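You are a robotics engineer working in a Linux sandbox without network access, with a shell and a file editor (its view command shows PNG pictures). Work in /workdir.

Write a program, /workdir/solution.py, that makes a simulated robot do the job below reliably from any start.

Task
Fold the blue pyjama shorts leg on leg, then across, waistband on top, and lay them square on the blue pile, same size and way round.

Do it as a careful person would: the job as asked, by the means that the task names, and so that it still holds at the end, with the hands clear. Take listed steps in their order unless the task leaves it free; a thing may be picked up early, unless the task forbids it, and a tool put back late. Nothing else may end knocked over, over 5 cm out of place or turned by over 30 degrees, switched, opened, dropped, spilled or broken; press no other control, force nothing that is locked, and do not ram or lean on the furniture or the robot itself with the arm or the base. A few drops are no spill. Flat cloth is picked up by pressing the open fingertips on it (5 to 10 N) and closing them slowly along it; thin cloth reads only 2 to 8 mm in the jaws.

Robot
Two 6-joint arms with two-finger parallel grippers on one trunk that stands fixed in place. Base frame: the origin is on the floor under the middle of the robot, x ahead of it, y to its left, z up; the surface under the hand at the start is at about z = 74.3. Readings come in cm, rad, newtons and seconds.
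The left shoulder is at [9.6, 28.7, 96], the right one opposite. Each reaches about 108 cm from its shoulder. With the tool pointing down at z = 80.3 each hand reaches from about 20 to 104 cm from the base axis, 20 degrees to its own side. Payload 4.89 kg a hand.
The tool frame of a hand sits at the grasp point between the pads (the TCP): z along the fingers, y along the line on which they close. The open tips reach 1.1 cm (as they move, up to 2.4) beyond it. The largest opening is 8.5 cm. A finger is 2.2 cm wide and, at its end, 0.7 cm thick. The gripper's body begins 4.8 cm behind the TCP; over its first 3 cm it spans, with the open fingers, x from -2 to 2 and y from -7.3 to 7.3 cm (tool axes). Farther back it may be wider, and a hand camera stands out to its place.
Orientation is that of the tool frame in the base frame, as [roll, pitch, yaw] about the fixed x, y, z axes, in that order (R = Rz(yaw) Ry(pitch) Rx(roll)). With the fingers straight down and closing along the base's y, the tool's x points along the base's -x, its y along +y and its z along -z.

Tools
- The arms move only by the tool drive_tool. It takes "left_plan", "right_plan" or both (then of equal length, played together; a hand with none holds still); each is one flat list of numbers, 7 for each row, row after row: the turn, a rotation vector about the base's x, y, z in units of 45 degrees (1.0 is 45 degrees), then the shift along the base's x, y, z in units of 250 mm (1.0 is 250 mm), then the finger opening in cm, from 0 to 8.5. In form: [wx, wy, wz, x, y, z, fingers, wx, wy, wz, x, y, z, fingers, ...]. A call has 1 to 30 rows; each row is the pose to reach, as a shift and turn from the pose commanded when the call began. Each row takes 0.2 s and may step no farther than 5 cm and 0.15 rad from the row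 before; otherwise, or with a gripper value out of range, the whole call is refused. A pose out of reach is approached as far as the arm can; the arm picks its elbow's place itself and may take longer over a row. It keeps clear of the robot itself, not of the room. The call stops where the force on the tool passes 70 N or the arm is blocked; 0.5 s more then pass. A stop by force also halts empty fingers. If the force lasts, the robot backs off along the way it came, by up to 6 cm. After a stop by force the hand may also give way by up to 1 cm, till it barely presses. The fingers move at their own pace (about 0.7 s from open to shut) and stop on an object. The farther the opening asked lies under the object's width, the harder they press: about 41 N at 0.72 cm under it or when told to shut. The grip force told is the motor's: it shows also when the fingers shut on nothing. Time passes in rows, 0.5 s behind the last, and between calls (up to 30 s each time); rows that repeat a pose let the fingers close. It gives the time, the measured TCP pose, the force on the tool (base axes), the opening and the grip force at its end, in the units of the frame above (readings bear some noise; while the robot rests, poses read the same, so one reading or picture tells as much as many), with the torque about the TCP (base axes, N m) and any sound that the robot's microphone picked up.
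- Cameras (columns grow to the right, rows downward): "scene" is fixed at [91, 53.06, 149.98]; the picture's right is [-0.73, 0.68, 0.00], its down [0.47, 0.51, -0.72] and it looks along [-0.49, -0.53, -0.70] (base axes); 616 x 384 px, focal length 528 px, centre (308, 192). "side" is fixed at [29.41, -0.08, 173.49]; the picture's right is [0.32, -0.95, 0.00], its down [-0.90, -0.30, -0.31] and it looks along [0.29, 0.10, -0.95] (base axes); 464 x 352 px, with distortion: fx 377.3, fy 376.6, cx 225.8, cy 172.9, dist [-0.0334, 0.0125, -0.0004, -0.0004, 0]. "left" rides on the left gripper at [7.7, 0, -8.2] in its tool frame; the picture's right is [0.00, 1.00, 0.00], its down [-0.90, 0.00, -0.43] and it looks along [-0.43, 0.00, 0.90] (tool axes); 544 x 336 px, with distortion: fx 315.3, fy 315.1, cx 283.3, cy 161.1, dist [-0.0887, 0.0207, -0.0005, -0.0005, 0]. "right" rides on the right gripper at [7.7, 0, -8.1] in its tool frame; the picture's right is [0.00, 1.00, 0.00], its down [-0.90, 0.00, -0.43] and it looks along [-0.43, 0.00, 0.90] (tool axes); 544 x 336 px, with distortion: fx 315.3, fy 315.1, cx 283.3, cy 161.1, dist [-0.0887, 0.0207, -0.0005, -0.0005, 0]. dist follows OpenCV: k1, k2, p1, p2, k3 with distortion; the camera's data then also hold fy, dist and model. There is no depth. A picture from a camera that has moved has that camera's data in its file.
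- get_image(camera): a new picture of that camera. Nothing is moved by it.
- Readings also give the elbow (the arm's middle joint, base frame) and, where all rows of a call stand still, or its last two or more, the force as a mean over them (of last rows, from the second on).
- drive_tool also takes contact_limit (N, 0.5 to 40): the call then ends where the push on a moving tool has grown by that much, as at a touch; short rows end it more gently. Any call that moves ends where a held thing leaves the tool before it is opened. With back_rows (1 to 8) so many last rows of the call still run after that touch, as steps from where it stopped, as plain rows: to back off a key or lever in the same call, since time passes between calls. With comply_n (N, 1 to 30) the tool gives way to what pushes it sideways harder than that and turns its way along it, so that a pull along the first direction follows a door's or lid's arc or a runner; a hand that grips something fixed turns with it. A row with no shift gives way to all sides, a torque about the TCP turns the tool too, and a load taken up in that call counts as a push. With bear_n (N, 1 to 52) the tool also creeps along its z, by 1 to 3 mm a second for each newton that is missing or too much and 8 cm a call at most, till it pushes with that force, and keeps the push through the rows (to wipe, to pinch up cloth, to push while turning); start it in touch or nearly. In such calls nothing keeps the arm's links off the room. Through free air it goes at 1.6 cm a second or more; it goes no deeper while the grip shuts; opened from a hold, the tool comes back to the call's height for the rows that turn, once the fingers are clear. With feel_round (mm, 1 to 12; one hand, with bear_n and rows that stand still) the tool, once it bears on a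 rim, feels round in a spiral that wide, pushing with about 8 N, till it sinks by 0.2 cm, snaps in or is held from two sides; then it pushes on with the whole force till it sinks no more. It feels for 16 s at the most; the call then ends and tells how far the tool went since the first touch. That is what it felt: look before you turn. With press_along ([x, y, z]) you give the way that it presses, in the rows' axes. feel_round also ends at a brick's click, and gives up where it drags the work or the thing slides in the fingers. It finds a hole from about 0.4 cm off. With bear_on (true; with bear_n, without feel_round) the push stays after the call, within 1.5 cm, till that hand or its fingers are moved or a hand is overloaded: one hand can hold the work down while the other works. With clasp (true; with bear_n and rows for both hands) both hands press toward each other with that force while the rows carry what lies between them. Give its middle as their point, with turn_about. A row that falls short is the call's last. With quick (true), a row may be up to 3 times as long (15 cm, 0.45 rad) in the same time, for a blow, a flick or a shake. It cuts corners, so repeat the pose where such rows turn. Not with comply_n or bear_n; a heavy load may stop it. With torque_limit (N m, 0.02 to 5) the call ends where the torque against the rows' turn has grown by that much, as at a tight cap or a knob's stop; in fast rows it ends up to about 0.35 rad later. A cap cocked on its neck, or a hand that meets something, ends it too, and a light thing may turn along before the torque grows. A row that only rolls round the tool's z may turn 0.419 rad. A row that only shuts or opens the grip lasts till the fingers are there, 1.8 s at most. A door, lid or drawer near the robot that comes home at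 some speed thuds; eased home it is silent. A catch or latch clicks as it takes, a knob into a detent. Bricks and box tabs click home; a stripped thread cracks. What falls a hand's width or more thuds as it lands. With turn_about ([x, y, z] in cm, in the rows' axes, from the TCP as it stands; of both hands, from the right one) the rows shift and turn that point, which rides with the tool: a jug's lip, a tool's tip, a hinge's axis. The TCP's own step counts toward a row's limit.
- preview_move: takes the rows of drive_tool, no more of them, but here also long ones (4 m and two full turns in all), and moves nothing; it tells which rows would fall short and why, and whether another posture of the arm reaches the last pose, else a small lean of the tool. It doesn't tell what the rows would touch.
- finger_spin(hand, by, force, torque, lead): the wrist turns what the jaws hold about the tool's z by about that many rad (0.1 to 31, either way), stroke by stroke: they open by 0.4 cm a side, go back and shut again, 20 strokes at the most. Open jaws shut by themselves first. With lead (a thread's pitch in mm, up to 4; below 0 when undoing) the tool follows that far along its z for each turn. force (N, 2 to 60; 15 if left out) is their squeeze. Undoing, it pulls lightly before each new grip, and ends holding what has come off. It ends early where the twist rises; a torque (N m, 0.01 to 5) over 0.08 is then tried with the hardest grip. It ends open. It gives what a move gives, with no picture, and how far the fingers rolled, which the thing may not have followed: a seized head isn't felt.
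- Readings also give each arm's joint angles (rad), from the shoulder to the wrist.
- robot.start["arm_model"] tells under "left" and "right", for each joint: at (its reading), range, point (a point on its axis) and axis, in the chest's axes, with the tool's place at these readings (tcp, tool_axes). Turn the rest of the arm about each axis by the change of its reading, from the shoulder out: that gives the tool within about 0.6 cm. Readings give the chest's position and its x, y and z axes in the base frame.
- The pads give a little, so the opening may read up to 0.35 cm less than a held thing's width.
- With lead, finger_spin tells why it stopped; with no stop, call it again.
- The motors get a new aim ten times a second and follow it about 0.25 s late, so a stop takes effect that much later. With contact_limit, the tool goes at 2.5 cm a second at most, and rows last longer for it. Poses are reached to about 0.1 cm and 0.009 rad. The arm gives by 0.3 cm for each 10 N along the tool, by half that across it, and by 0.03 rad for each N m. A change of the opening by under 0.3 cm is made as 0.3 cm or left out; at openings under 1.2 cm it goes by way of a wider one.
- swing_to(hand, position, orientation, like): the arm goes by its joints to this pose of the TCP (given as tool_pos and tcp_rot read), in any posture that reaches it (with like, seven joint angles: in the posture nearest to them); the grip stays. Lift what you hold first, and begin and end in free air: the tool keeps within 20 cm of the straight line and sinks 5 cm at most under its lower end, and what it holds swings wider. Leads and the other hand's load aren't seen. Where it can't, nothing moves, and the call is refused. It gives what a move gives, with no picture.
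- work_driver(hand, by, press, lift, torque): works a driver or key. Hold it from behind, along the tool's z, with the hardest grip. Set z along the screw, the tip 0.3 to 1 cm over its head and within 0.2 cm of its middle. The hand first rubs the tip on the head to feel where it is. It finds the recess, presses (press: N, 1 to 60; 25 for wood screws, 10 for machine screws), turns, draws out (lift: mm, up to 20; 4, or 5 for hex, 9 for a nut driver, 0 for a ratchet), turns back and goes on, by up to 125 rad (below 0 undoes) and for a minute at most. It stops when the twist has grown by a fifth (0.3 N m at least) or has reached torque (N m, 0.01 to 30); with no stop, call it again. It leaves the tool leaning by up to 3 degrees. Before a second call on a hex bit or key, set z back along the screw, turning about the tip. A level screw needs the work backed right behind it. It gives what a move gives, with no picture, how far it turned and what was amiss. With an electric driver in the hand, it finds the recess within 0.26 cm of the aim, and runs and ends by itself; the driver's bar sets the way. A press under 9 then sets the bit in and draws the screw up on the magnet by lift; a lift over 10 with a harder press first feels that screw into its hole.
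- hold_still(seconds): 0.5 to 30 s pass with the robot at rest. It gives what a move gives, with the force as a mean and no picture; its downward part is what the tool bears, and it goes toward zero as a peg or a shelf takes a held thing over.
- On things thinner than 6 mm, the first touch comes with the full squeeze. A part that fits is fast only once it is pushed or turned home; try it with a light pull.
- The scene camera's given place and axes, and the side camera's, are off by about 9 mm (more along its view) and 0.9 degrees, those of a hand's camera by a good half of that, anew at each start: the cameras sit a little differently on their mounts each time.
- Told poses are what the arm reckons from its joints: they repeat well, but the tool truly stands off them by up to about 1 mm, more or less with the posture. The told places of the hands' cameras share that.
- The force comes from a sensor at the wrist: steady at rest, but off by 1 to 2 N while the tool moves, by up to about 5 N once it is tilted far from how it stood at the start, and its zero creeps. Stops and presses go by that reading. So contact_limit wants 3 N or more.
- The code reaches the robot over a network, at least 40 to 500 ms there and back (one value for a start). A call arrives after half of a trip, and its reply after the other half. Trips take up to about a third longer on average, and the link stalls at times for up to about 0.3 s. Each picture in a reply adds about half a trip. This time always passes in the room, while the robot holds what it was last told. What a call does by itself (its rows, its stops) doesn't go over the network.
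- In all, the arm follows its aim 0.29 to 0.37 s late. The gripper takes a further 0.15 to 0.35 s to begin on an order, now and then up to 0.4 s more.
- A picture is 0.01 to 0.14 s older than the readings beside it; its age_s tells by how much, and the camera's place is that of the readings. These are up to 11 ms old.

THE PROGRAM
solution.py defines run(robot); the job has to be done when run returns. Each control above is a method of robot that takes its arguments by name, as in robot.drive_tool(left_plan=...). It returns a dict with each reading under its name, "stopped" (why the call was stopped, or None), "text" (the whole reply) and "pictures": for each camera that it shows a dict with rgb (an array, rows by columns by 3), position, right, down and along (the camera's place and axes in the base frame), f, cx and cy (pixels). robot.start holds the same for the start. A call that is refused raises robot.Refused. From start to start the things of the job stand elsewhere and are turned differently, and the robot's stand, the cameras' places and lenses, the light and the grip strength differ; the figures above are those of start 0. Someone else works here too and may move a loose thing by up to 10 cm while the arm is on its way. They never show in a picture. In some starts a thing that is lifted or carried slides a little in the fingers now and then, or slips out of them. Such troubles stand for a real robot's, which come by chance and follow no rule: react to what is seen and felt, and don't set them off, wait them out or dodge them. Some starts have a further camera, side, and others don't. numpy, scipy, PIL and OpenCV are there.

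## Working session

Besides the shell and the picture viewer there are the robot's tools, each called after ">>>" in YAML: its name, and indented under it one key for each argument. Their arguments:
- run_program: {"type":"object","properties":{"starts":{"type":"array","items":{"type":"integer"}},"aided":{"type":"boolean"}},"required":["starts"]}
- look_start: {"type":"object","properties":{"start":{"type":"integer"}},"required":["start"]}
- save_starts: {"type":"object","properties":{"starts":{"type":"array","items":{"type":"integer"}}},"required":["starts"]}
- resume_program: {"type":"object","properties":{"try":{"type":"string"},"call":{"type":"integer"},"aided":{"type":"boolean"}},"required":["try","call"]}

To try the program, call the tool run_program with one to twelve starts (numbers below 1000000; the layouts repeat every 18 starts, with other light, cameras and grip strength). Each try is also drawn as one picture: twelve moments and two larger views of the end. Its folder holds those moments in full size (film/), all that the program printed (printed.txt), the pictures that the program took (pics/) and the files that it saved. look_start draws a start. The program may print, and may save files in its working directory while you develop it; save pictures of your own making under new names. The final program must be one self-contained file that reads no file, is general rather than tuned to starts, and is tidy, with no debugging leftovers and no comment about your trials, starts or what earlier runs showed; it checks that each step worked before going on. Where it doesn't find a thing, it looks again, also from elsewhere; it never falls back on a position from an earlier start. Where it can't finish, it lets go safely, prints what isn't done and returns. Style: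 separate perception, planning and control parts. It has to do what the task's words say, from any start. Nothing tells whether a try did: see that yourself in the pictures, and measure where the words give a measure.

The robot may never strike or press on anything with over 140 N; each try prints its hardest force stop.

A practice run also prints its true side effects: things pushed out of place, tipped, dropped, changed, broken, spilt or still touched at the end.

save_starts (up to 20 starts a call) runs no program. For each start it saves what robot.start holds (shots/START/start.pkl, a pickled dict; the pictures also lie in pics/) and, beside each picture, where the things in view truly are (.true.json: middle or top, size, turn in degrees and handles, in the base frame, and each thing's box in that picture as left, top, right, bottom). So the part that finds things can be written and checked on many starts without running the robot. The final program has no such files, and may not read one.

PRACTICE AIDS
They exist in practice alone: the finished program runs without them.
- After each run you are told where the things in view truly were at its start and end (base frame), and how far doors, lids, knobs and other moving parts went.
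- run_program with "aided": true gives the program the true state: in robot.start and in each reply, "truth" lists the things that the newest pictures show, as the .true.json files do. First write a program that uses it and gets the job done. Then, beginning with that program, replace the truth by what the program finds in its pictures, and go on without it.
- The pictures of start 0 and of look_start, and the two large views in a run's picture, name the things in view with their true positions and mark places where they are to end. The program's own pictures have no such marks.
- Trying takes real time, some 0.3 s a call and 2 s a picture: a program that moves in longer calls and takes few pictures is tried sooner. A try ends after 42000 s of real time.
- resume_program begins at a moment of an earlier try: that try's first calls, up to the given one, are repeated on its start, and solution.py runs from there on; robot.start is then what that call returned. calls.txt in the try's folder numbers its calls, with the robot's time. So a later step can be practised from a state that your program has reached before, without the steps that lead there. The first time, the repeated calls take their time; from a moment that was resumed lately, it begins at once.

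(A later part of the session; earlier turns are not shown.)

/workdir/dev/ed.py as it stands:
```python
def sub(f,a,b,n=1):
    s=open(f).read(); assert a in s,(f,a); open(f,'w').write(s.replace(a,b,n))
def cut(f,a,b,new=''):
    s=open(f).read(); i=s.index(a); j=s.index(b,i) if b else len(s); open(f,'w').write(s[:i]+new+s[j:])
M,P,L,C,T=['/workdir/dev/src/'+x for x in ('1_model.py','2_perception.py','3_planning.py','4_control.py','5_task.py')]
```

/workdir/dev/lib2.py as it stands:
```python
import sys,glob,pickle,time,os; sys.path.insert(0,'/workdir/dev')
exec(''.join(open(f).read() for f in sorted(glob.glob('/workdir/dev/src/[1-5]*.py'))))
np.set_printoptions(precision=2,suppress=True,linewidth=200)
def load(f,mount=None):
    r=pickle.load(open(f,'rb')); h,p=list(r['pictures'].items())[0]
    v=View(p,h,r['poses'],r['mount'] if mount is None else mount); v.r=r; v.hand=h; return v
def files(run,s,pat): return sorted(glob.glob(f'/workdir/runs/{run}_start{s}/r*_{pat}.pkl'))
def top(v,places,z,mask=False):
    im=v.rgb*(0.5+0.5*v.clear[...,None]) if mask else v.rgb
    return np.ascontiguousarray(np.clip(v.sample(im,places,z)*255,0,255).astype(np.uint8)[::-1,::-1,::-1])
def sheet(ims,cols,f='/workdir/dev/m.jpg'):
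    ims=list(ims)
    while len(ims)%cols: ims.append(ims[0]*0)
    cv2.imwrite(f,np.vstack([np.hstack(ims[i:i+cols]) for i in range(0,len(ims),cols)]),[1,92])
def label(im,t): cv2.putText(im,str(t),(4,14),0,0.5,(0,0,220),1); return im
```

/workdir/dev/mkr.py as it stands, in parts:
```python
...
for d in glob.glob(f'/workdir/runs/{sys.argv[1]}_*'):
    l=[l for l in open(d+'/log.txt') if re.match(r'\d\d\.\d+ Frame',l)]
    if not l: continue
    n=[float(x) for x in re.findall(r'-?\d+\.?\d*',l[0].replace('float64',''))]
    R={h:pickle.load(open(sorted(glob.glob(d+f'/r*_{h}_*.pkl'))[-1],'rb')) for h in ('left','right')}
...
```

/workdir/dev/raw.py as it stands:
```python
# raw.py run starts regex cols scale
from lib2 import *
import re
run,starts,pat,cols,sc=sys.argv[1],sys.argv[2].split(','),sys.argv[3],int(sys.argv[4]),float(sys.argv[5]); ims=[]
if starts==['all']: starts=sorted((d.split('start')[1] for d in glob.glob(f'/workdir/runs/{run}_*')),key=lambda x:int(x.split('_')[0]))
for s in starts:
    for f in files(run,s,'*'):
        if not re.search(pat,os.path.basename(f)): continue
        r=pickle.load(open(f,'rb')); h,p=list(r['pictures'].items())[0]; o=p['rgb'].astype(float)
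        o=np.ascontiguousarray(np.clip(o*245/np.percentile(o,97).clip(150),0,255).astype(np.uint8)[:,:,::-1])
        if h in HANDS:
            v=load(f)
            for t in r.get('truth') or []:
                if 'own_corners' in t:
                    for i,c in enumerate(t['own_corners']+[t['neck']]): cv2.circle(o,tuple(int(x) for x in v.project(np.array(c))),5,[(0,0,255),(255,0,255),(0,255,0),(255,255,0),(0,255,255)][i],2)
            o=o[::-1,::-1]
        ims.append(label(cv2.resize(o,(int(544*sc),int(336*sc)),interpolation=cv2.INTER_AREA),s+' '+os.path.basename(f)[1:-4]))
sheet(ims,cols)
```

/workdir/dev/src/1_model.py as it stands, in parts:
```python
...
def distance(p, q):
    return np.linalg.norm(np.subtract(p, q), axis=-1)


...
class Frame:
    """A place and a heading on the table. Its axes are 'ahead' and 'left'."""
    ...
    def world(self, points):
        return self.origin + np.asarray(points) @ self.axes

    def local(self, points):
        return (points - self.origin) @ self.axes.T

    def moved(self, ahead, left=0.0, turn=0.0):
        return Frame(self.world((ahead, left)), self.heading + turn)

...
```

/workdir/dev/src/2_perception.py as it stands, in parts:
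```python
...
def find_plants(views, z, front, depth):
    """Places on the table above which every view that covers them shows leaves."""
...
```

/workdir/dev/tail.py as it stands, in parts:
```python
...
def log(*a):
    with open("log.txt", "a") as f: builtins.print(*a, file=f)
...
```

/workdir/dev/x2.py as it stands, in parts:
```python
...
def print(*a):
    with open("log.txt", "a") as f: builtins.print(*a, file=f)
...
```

View /workdir/dev/m.jpg

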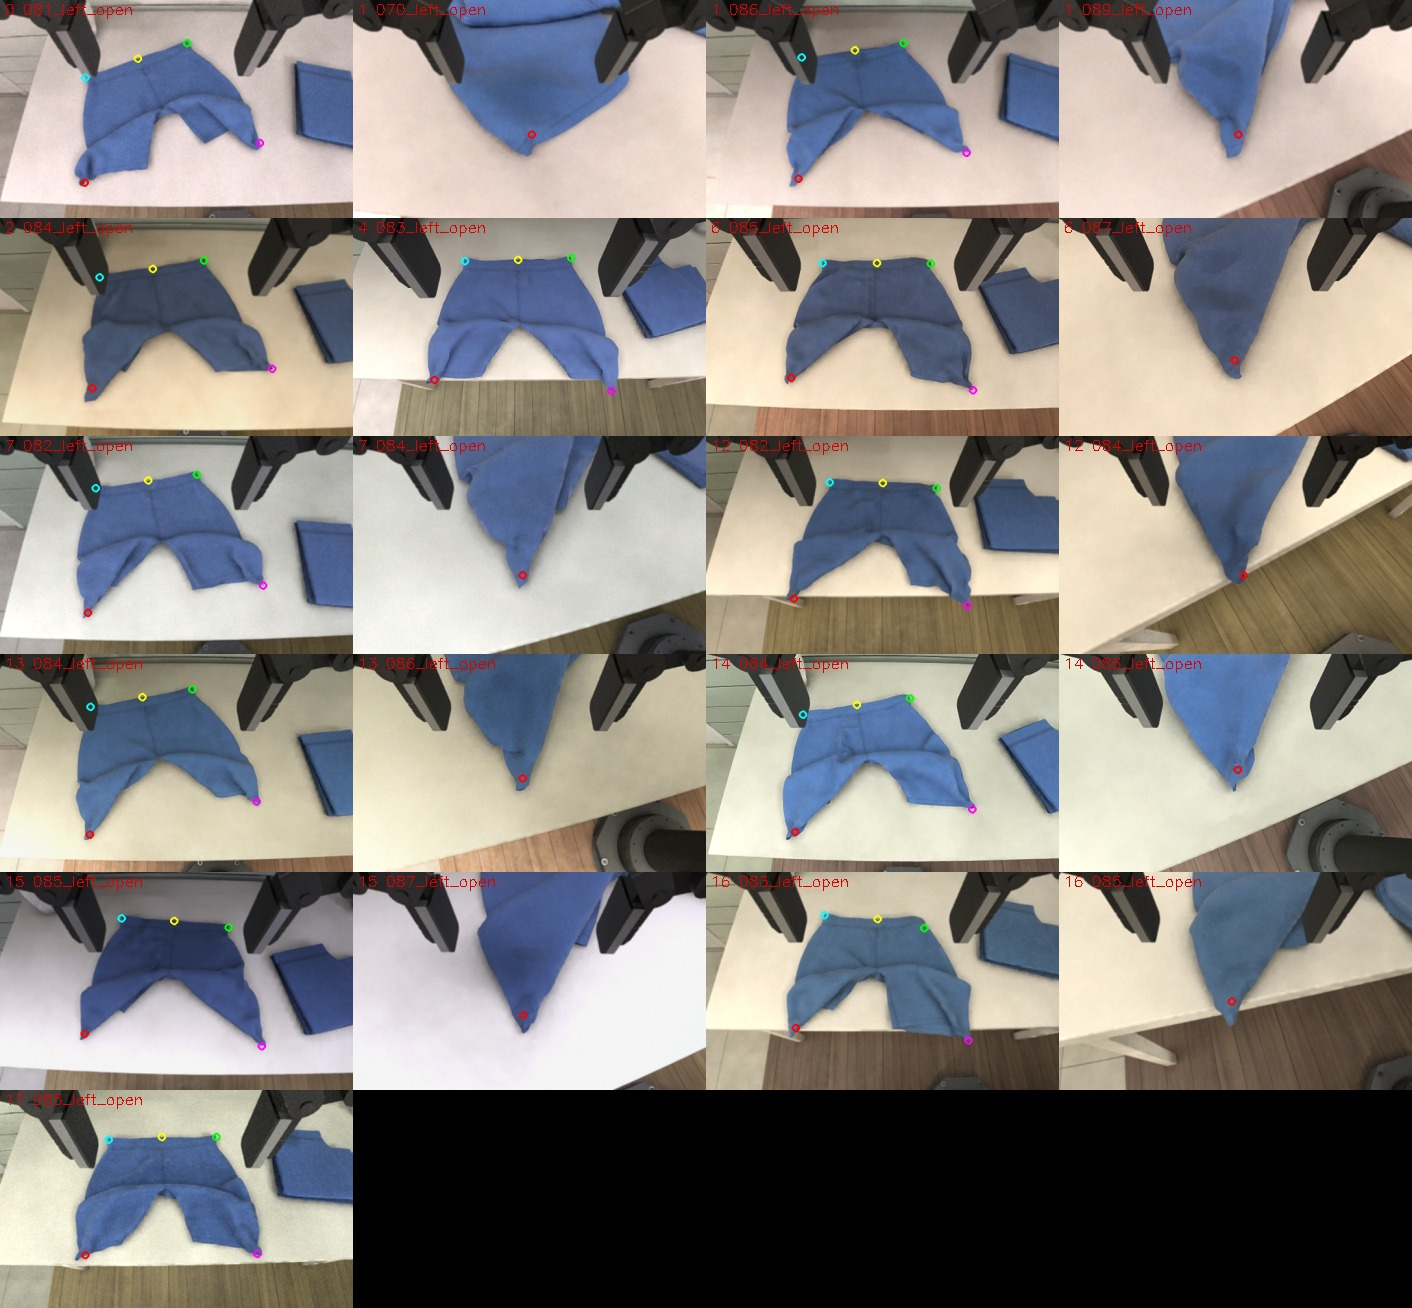

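```bash
cd /workdir/dev; for s in 13 14; do grep -B2 -A1 "STOP" ../runs/024_start$s/log.txt | grep -v "^take" | grep -B2 -A1 "STOP.*\(pass\|70\|exceed\|block\)" | cut -c1-260; done; grep -h STOP ../runs/024_*/log.txt | sed 's/.*STOP//' | sed 's/row [0-9]*//' | sort | uniq -c; sed -n '/^75 /,/^83 /p' ../runs/024_start0/log.txt | cut -c1-200; python raw.py 024 0,2,4,17 'join|halve|cross|end' 4 0.65
```

```text
132 t=233 open:lay_open/take/pinch/press/move n=1 | l [31.88 49.41 75.43] F[-0.3  0.6  7.5] w5.03 g1.3 | r [38.28  3.19 75.26] F[-1.7 -1.   4.9] w5.03 g1.0 
133 t=235 open:lay_open/take/pinch n=6 | l [31.95 49.42 75.74] F[-0.4  0.9  7.8] w1.48 g0.3 | r [38.27  3.19 75.64] F[-1.  -1.5  6.8] w1.56 g0.0 
134 t=237 open:lay_open/take/pinch n=1 | l [31.98 49.3  75.77] F[0.6 0.8 1.1] w0.35 g53.9 | r [38.24  3.15 75.64] F[ 0.5 -0.9  0.9] w0.43 g6.8 STOP stopped in row 1 (left hand): the force on the tool passed its limit a
Traceback (most recent call last):
112 t=197 open:lay_open/take/pinch/press/move n=1 | l [31.01 40.87 76.26] F[-0.5  0.1  6.8] w5.05 g1.0 | r [44.35 -4.01 76.09] F[-1.8 -1.3  7.7] w5.08 g1.2 
113 t=200 open:lay_open/take/pinch n=6 | l [31.07 40.84 76.59] F[-1.1  0.5  6.9] w1.55 g0.7 | r [44.36 -4.   76.43] F[-1.5 -1.2  8.8] w1.89 g0.0 
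114 t=201 open:lay_open/take/pinch n=1 | l [31.12 40.85 76.61] F[ 0.5 -0.4 -0.8] w0.4 g35.1 | r [44.38 -4.05 76.45] F[-0.4  0.3  0.7] w0.37 g35.1 STOP stopped in row 1 (left hand): the force on the tool passed its limit a
115 t=204 open:lay_open/hold_wide/move n=11 | l [ 30.96  36.16 124.48] F[ 0.1 -0.4 -1.6] w0.4 g34.7 | r [ 35.8   -9.62 124.54] F[-0.4  0.2 -1.8] w0.37 g34.5 
      6  stopped in  (left hand): the force on the tool changed by as muc
     27  stopped in  (left hand): the force on the tool changed by as much
      2  stopped in  (left hand): the force on the tool passed its limit a
      4  stopped in  (right hand): the force on the tool changed by as muc
75 t=131 open:lay_open/move n=14 | l [ 84.48  62.4  130.43] F[ 2.6 -1.2 -1.7] w0.39 g5.6 | r [ 89.81   8.03 129.51] F[ 0.6  3.  -2.3] w0.76 g15.0 
76 t=135 open:lay_open/move n=15 | l [55.42 62.57 98.02] F[ 1.6 -2.3  0.3] w0.39 g5.1 | r [62.27  2.03 97.91] F[ 0.1  1.3 -0.4] w0.76 g14.3 
77 t=141 open:lay_open/move n=21 | l [38.23 54.13 78.22] F[3.1 0.1 3.8] w0.44 g6.3 | r [43.74  6.41 78.05] F[0.2 0.5 0.1] w0.76 g13.7 
78 t=142 open:lay_open/release/move n=1 | l [38.24 54.11 77.97] F[ 1.6 -0.2  0.5] w4.05 g0.1 | r [43.73  6.42 77.87] F[ 0.2  0.3 -0.1] w4.05 g0.0 
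79 t=144 open:lay_open/release/move n=6 | l [35.88 56.09 86.91] F[ 0.7 -1.  -0.5] w4.05 g0.0 | r [41.68  3.44 86.83] F[-0.1  1.  -0.7] w4.05 g0.1 
80 t=147 open:lay_open/see/travel/move n=10 | l [ 39.62  31.44 123.89] F[ 0.6 -0.4  0.1] w8.51 g0.0 | r [ 46.19 -23.71 100.57] F[-0.4  0.8  0. ] w8.51 g0.1 
# open 1514 [-13.31   5.41]
# [-30.47  14.18] [-43.81 -15.08]
82 t=152 join:join_legs/move n=17 | l [40.41 47.26 89.49] F[ 0.2 -1.2  0.1] w1.52 g0.0 | r [50.43 -1.06 89.32] F[ 0.2  0.8 -1.2] w1.52 g0.0 
83 t=153 join:join_legs/press/move n=4 | l [43.15 41.94 79.54] F[ 0.4 -0.4  0.4] w1.52 g0.1 | r [47.61  4.25 79.22] F[ 0.   0.4 -1.2] w1.52 g0.0 
```

View /workdir/dev/m.jpg

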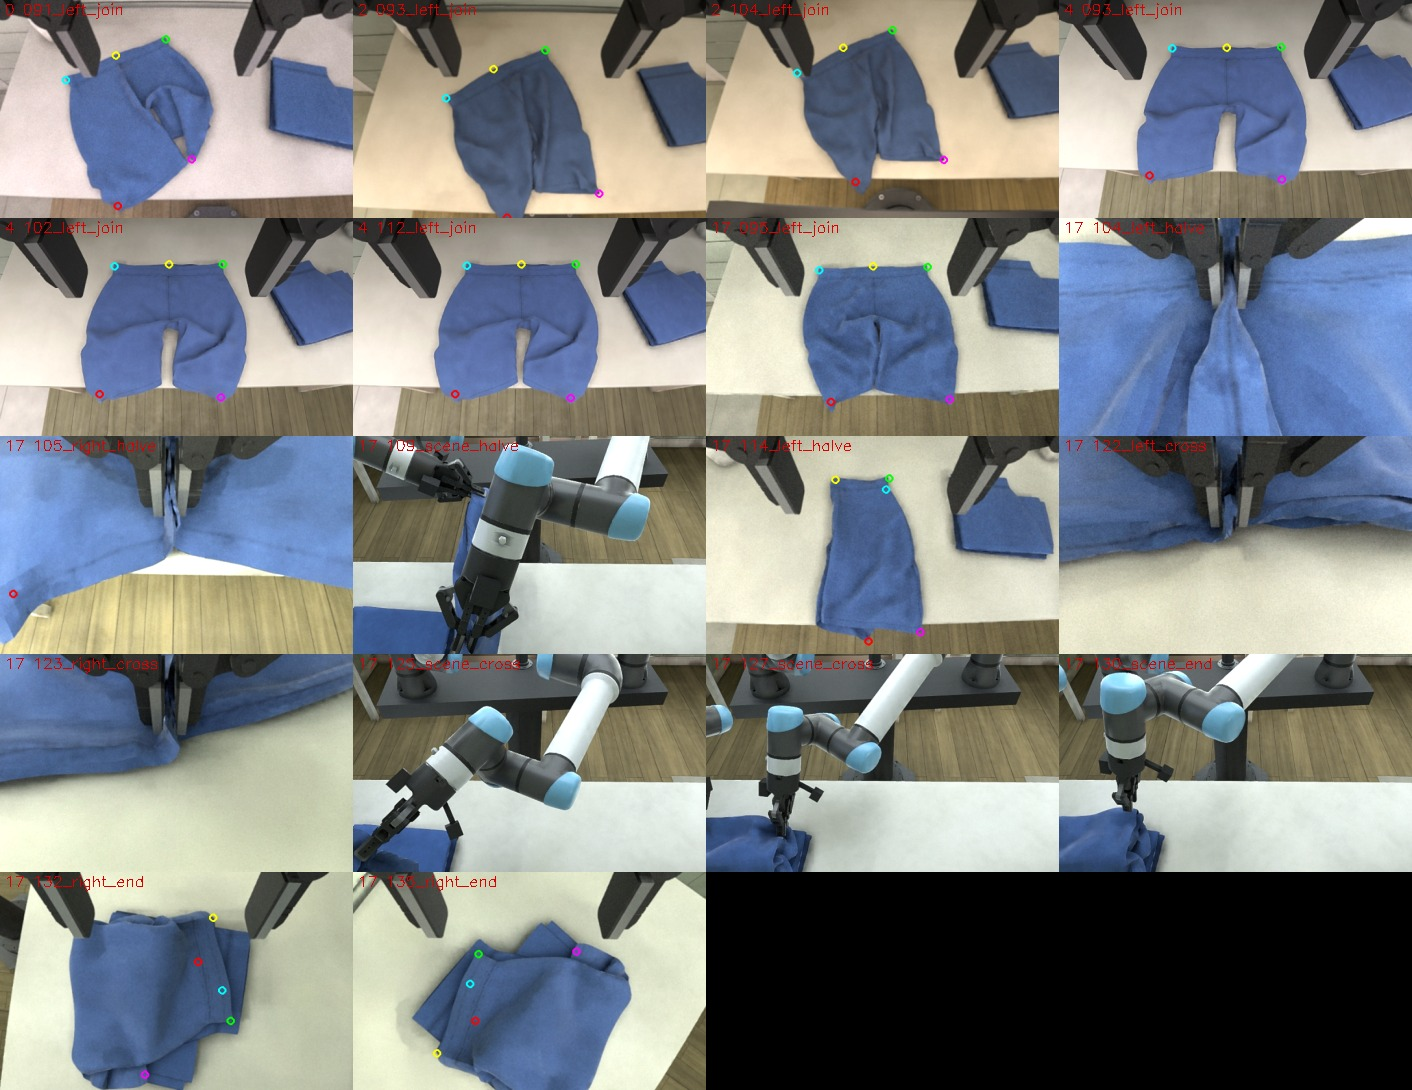

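```bash
cd /workdir/dev; sed -n '/^--- 133$/,/^--- 135/p' ../runs/024_start13/text.txt | cut -c1-400 | grep -v "right_\|chest\|elbow"; grep -n "pinch n=1" ../runs/024_start13/log.txt ../runs/024_start14/log.txt ../runs/024_start7/log.txt | cut -c18-150; python - <<'E'
import pickle
for s in range(18):
    p=pickle.load(open(f'/workdir/shots/{s}/start.pkl','rb'))['pictures']; print(s,[round(x) for x in p['scene']['position']],[round(x,1) for x in p['scene']['along']],'side' in p,end=' | ')
E
```

```text
--- 133
t: 235.2
left_tool_pos: [31.95, 49.42, 75.74]
left_tcp_rot: [3.14, -0.173, 2.698]
left_contact_force: [-0.4, 0.9, 7.8]
left_wrist_torque: [-0.2, 0.04, 0.06]
left_opening: 1.48
left_gripper_force: 0.3
left_joint angles: [-0.646, 0.148, 0.0, 2.712, 2.779, 1.724, -1.082]
left joints allow a turn about the tool's z of: [1.92, -4.014]
right joints allow a turn about the tool's z of: [2.793, -3.142]
--- 134
t: 237.3
left_tool_pos: [31.98, 49.3, 75.77]
left_tcp_rot: [3.14, -0.177, 2.7]
left_contact_force: [0.6, 0.8, 1.1]
left_mean force: [-0.04, 0.03, 9.17]
left_wrist_torque: [-0.15, 0.06, 0.03]
left_opening: 0.35
left_gripper_force: 53.9
left_joint angles: [-0.641, 0.145, 0.0, 2.71, 2.775, 1.726, -1.075]
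left joints allow a turn about the tool's z of: [1.92, -4.014]
right joints allow a turn about the tool's z of: [2.793, -3.142]
stops so far: 1, the hardest at 88 N
stopped in row 1 (left hand): the force on the tool passed its limit at 88 N (the readings are from after the stop); the commanded pose is now the measured one
13/log.txt:27:43 t=58 lowest:take_heap/pinch n=1 | l [46.5  10.76 77.46] F[0.8 0.7 3.2] w0.62 g9.7 
13/log.txt:39:56 t=83 lowest:take_lowest/take/pinch n=1 | r [54.88 10.21 75.87] F[-0.5 -0.4  6.2] w0.31 g54.7 
13/log.txt:56:74 t=114 open:lay_open/hold_wide/take/pinch n=1 | l [36.45 30.83 75.88] F[1.4 0.7 9.5] w0.35 g54.1 
13/log.txt:76:94 t=157 open:lay_open/take/pinch n=1 | l [32.35 49.46 75.74] F[-0.2  3.5  7. ] w0.47 g9.5 | r [40.79  1.94 75.6 ] F[ 0
13/log.txt:96:114 t=197 open:lay_open/take/pinch n=1 | l [32.34 48.89 75.74] F[-0.3  0.2  9.4] w0.35 g53.7 | r [38.15  3.38 75.61] F[
13/log.txt:116:134 t=237 open:lay_open/take/pinch n=1 | l [31.98 49.3  75.77] F[0.6 0.8 1.1] w0.35 g53.9 | r [38.24  3.15 75.64] F[ 0
14/log.txt:27:43 t=56 lowest:take_heap/pinch n=1 | l [55.99  7.73 78.36] F[0. 0. 3.] w0.19 g35.0 
14/log.txt:38:55 t=83 lowest:take_lowest/take/pinch n=1 | r [47.43  5.76 76.68] F[-0.4 -1.6  6.4] w0.43 g8.6 
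14/log.txt:55:73 t=113 open:lay_open/hold_wide/take/pinch n=1 | l [33.34 26.2  76.76] F[1.  0.9 8.5] w0.43 g20.8 
14/log.txt:75:93 t=159 open:lay_open/take/pinch n=1 | l [32.43 42.16 76.7 ] F[-0.7 -1.7 16.8] w0.56 g4.5 | r [45.26 -5.1  76.58] F[ 0
14/log.txt:96:114 t=201 open:lay_open/take/pinch n=1 | l [31.12 40.85 76.61] F[ 0.5 -0.4 -0.8] w0.4 g35.1 | r [44.38 -4.05 76.45] F[-
14/log.txt:117:135 t=246 open:lay_open/take/pinch n=1 | l [31.82 40.8  76.58] F[-0.4 -0.3  7.2] w0.4 g34.3 | r [44.52 -3.86 76.44] F[
7/log.txt:25:41 t=66 lowest:take_heap/pinch n=1 | l [52.19 12.92 78.51] F[-0.2 -0.4  2.8] w0.33 g67.6 
7/log.txt:37:54 t=95 lowest:take_lowest/take/pinch n=1 | r [49.55 14.59 77.19] F[-0.2 -0.4  6.2] w0.18 g67.9 
7/log.txt:54:72 t=131 open:lay_open/hold_wide/take/pinch n=1 | l [42.88 36.5  77.19] F[-0.7  1.6  9.9] w0.37 g67.8 
7/log.txt:74:92 t=178 open:lay_open/take/pinch n=1 | l [39.34 51.23 76.9 ] F[-1.7 -2.1 10.6] w0.41 g17.9 | r [43.45  1.99 77.06] F[ 0
7/log.txt:94:112 t=224 open:lay_open/take/pinch n=1 | l [38.94 50.53 76.92] F[-1.1 -1.2  7.1] w0.37 g67.4 | r [44.52  3.44 76.9 ] F[-
7/log.txt:114:132 t=273 open:lay_open/take/pinch n=1 | l [38.9  50.73 76.91] F[-0.4 -0.7  6.7] w0.41 g20.5 | r [42.54  3.61 76.91] F[
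0 [91, 53, 150] [np.float64(-0.5), np.float64(-0.5), np.float64(-0.7)] True | 1 [88, -16, 149] [np.float64(-0.6), np.float64(0.3), np.float64(-0.7)] True | 2 [84, -10, 152] [np.float64(-0.6), np.float64(0.0), np.float64(-0.8)] True | 3 [94, 42, 139] [np.float64(-0.6), np.float64(-0.6), np.float64(-0.6)] True | 4 [31, 43, 151] [np.float64(0.5), np.float64(-0.5), np.float64(-0.7)] True | 5 [87, -42, 138] [np.float64(-0.5), np.float64(0.6), np.float64(-0.6)] True | 6 [89, -59, 144] [np.float64(-0.5), np.float64(0.6), np.float64(-0.6)] True | 7 [42, 73, 138] [np.float64(0.1), np.float64(-0.8), np.float64(-0.5)] True | 8 [104, -19, 144] [np.float64(-0.7), np.float64(0.3), np.float64(-0.7)] True | 9 [89, 23, 148] [np.float64(-0.5), np.float64(-0.3), np.float64(-0.8)] True | 10 [24, 86, 170] [np.float64(0.3), np.float64(-0.7), np.float64(-0.6)] True | 11 [82, 46, 144] [np.float64(-0.4), np.float64(-0.6), np.float64(-0.7)] True | 12 [98, 21, 148] [np.float64(-0.5), np.float64(-0.3), np.float64(-0.8)] True | 13 [76, -43, 136] [np.float64(-0.5), np.float64(0.7), np.float64(-0.6)] True | 14 [90, -28, 148] [np.float64(-0.6), np.float64(0.4), np.float64(-0.7)] True | 15 [22, -44, 154] [np.float64(0.4), np.float64(0.7), np.float64(-0.7)] True | 16 [100, 52, 139] [np.float64(-0.7), np.float64(-0.3), np.float64(-0.6)] True | 17 [111, -6, 149] [np.float64(-0.7), np.float64(0.1), np.float64(-0.7)] True | 
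```

```bash
cd /workdir/dev; ls ../runs/024_start17/film; python - <<'E'
import cv2
im=cv2.imread('/workdir/runs/024_start17/film.png'); print(im.shape); h=im.shape[0]; cv2.imwrite('m.jpg',im[int(h*.55):])
E
```

```text
00_0s.png
01_16s.png
02_32s.png
03_59s.png
04_79s.png
05_90s.png
06_110s.png
07_124s.png
08_151s.png
09_181s.png
10_210s.png
11_228s.png
(1000, 1280, 3)
```

View /workdir/dev/m.jpg

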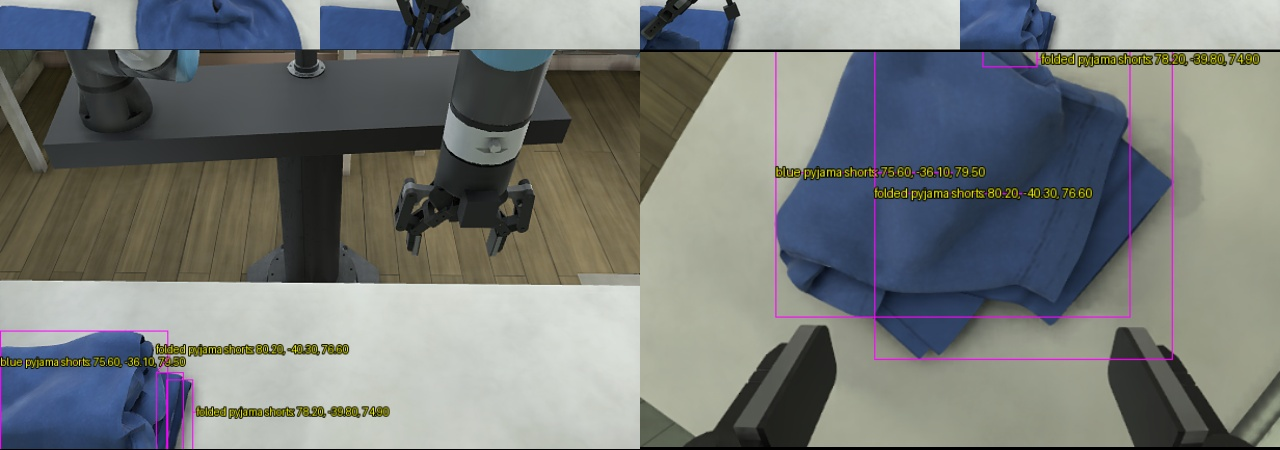

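```bash
cd /workdir/dev
cat > t8.py <<'E'
from lib2 import *
ims=[];S={}
for s in (0,1,2,4,6,7,12,13,14,15,16,17):
    fs=files('024',s,'survey')[:6]; vs=[load(f,np.zeros(6)) for f in fs]
    import re
    l=[l for l in open(f'/workdir/runs/024_start{s}/log.txt') if re.match(r'\d\d\.\d+ Frame',l)][0]; n=[float(x) for x in re.findall(r'-?\d+\.?\d*',l.replace('float64',''))]
    f=Frame(np.array(n[1:3]),n[3]); p=find_plants(vs,74.3,f,n[4]); q=f.local(p); S[s]=(n,p); print(s,q.min(0).round(),q.max(0).round(),q[(q.sum(1)).argmin()].round(), f.local(np.array([91.6,62.7])) if s==0 else '')
    if s in (0,14):
        for v in vs[:4]: ims.append(cv2.resize(np.clip(v.rgb*230,0,255).astype(np.uint8)[::-1,::-1,::-1],None,fx=.6,fy=.6))
sheet(ims,4); pickle.dump(S,open('lay.pkl','wb'))
import json
for s in range(18):
    T=[t for f in glob.glob(f'/workdir/shots/{s}/pics/*.true.json') for t in json.load(open(f)) if 'folded' in t['name']]
    t=max(T,key=lambda t:t['centre'][2]); F=Frame(np.array(t['centre'][:2]),t['yaw']+90).moved(13.5,15.3); print(s,F.origin.round(),F.heading,round(distance(F.world((0,-4)),(6,42))),round(distance(F.world((-25,-26)),(6,-42))),end=' | ')
E
python t8.py
```

```text
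0 [51. 64.] [71. 92.] [51. 64.] [60.1  73.04]
1 [50. 63.] [72. 90.] [50. 64.] 
2 [51. 68.] [70. 90.] [51. 69.] 
4 [46. 68.] [71. 92.] [46. 68.] 
6 [49. 70.] [70. 85.] [50. 70.] 
7 [51. 68.] [72. 96.] [51. 69.] 
12 [49. 66.] [69. 84.] [49. 67.] 
13 [51. 68.] [70. 95.] [51. 69.] 
14 [51. 65.] [71. 87.] [51. 65.] 
15 [50. 71.] [72. 94.] [51. 72.] 
16 [48. 59.] [71. 96.] [48. 59.] 
17 [46. 70.] [72. 91.] [46. 71.] Traceback (most recent call last):
  File "/workdir/dev/t8.py", line 13, in <module>
    T=[t for f in glob.glob(f'/workdir/shots/{s}/pics/*.true.json') for t in json.load(open(f)) if 'folded' in t['name']]
                                                                                                               ~^^^^^^^^
TypeError: string indices must be integers, not 'str'
```

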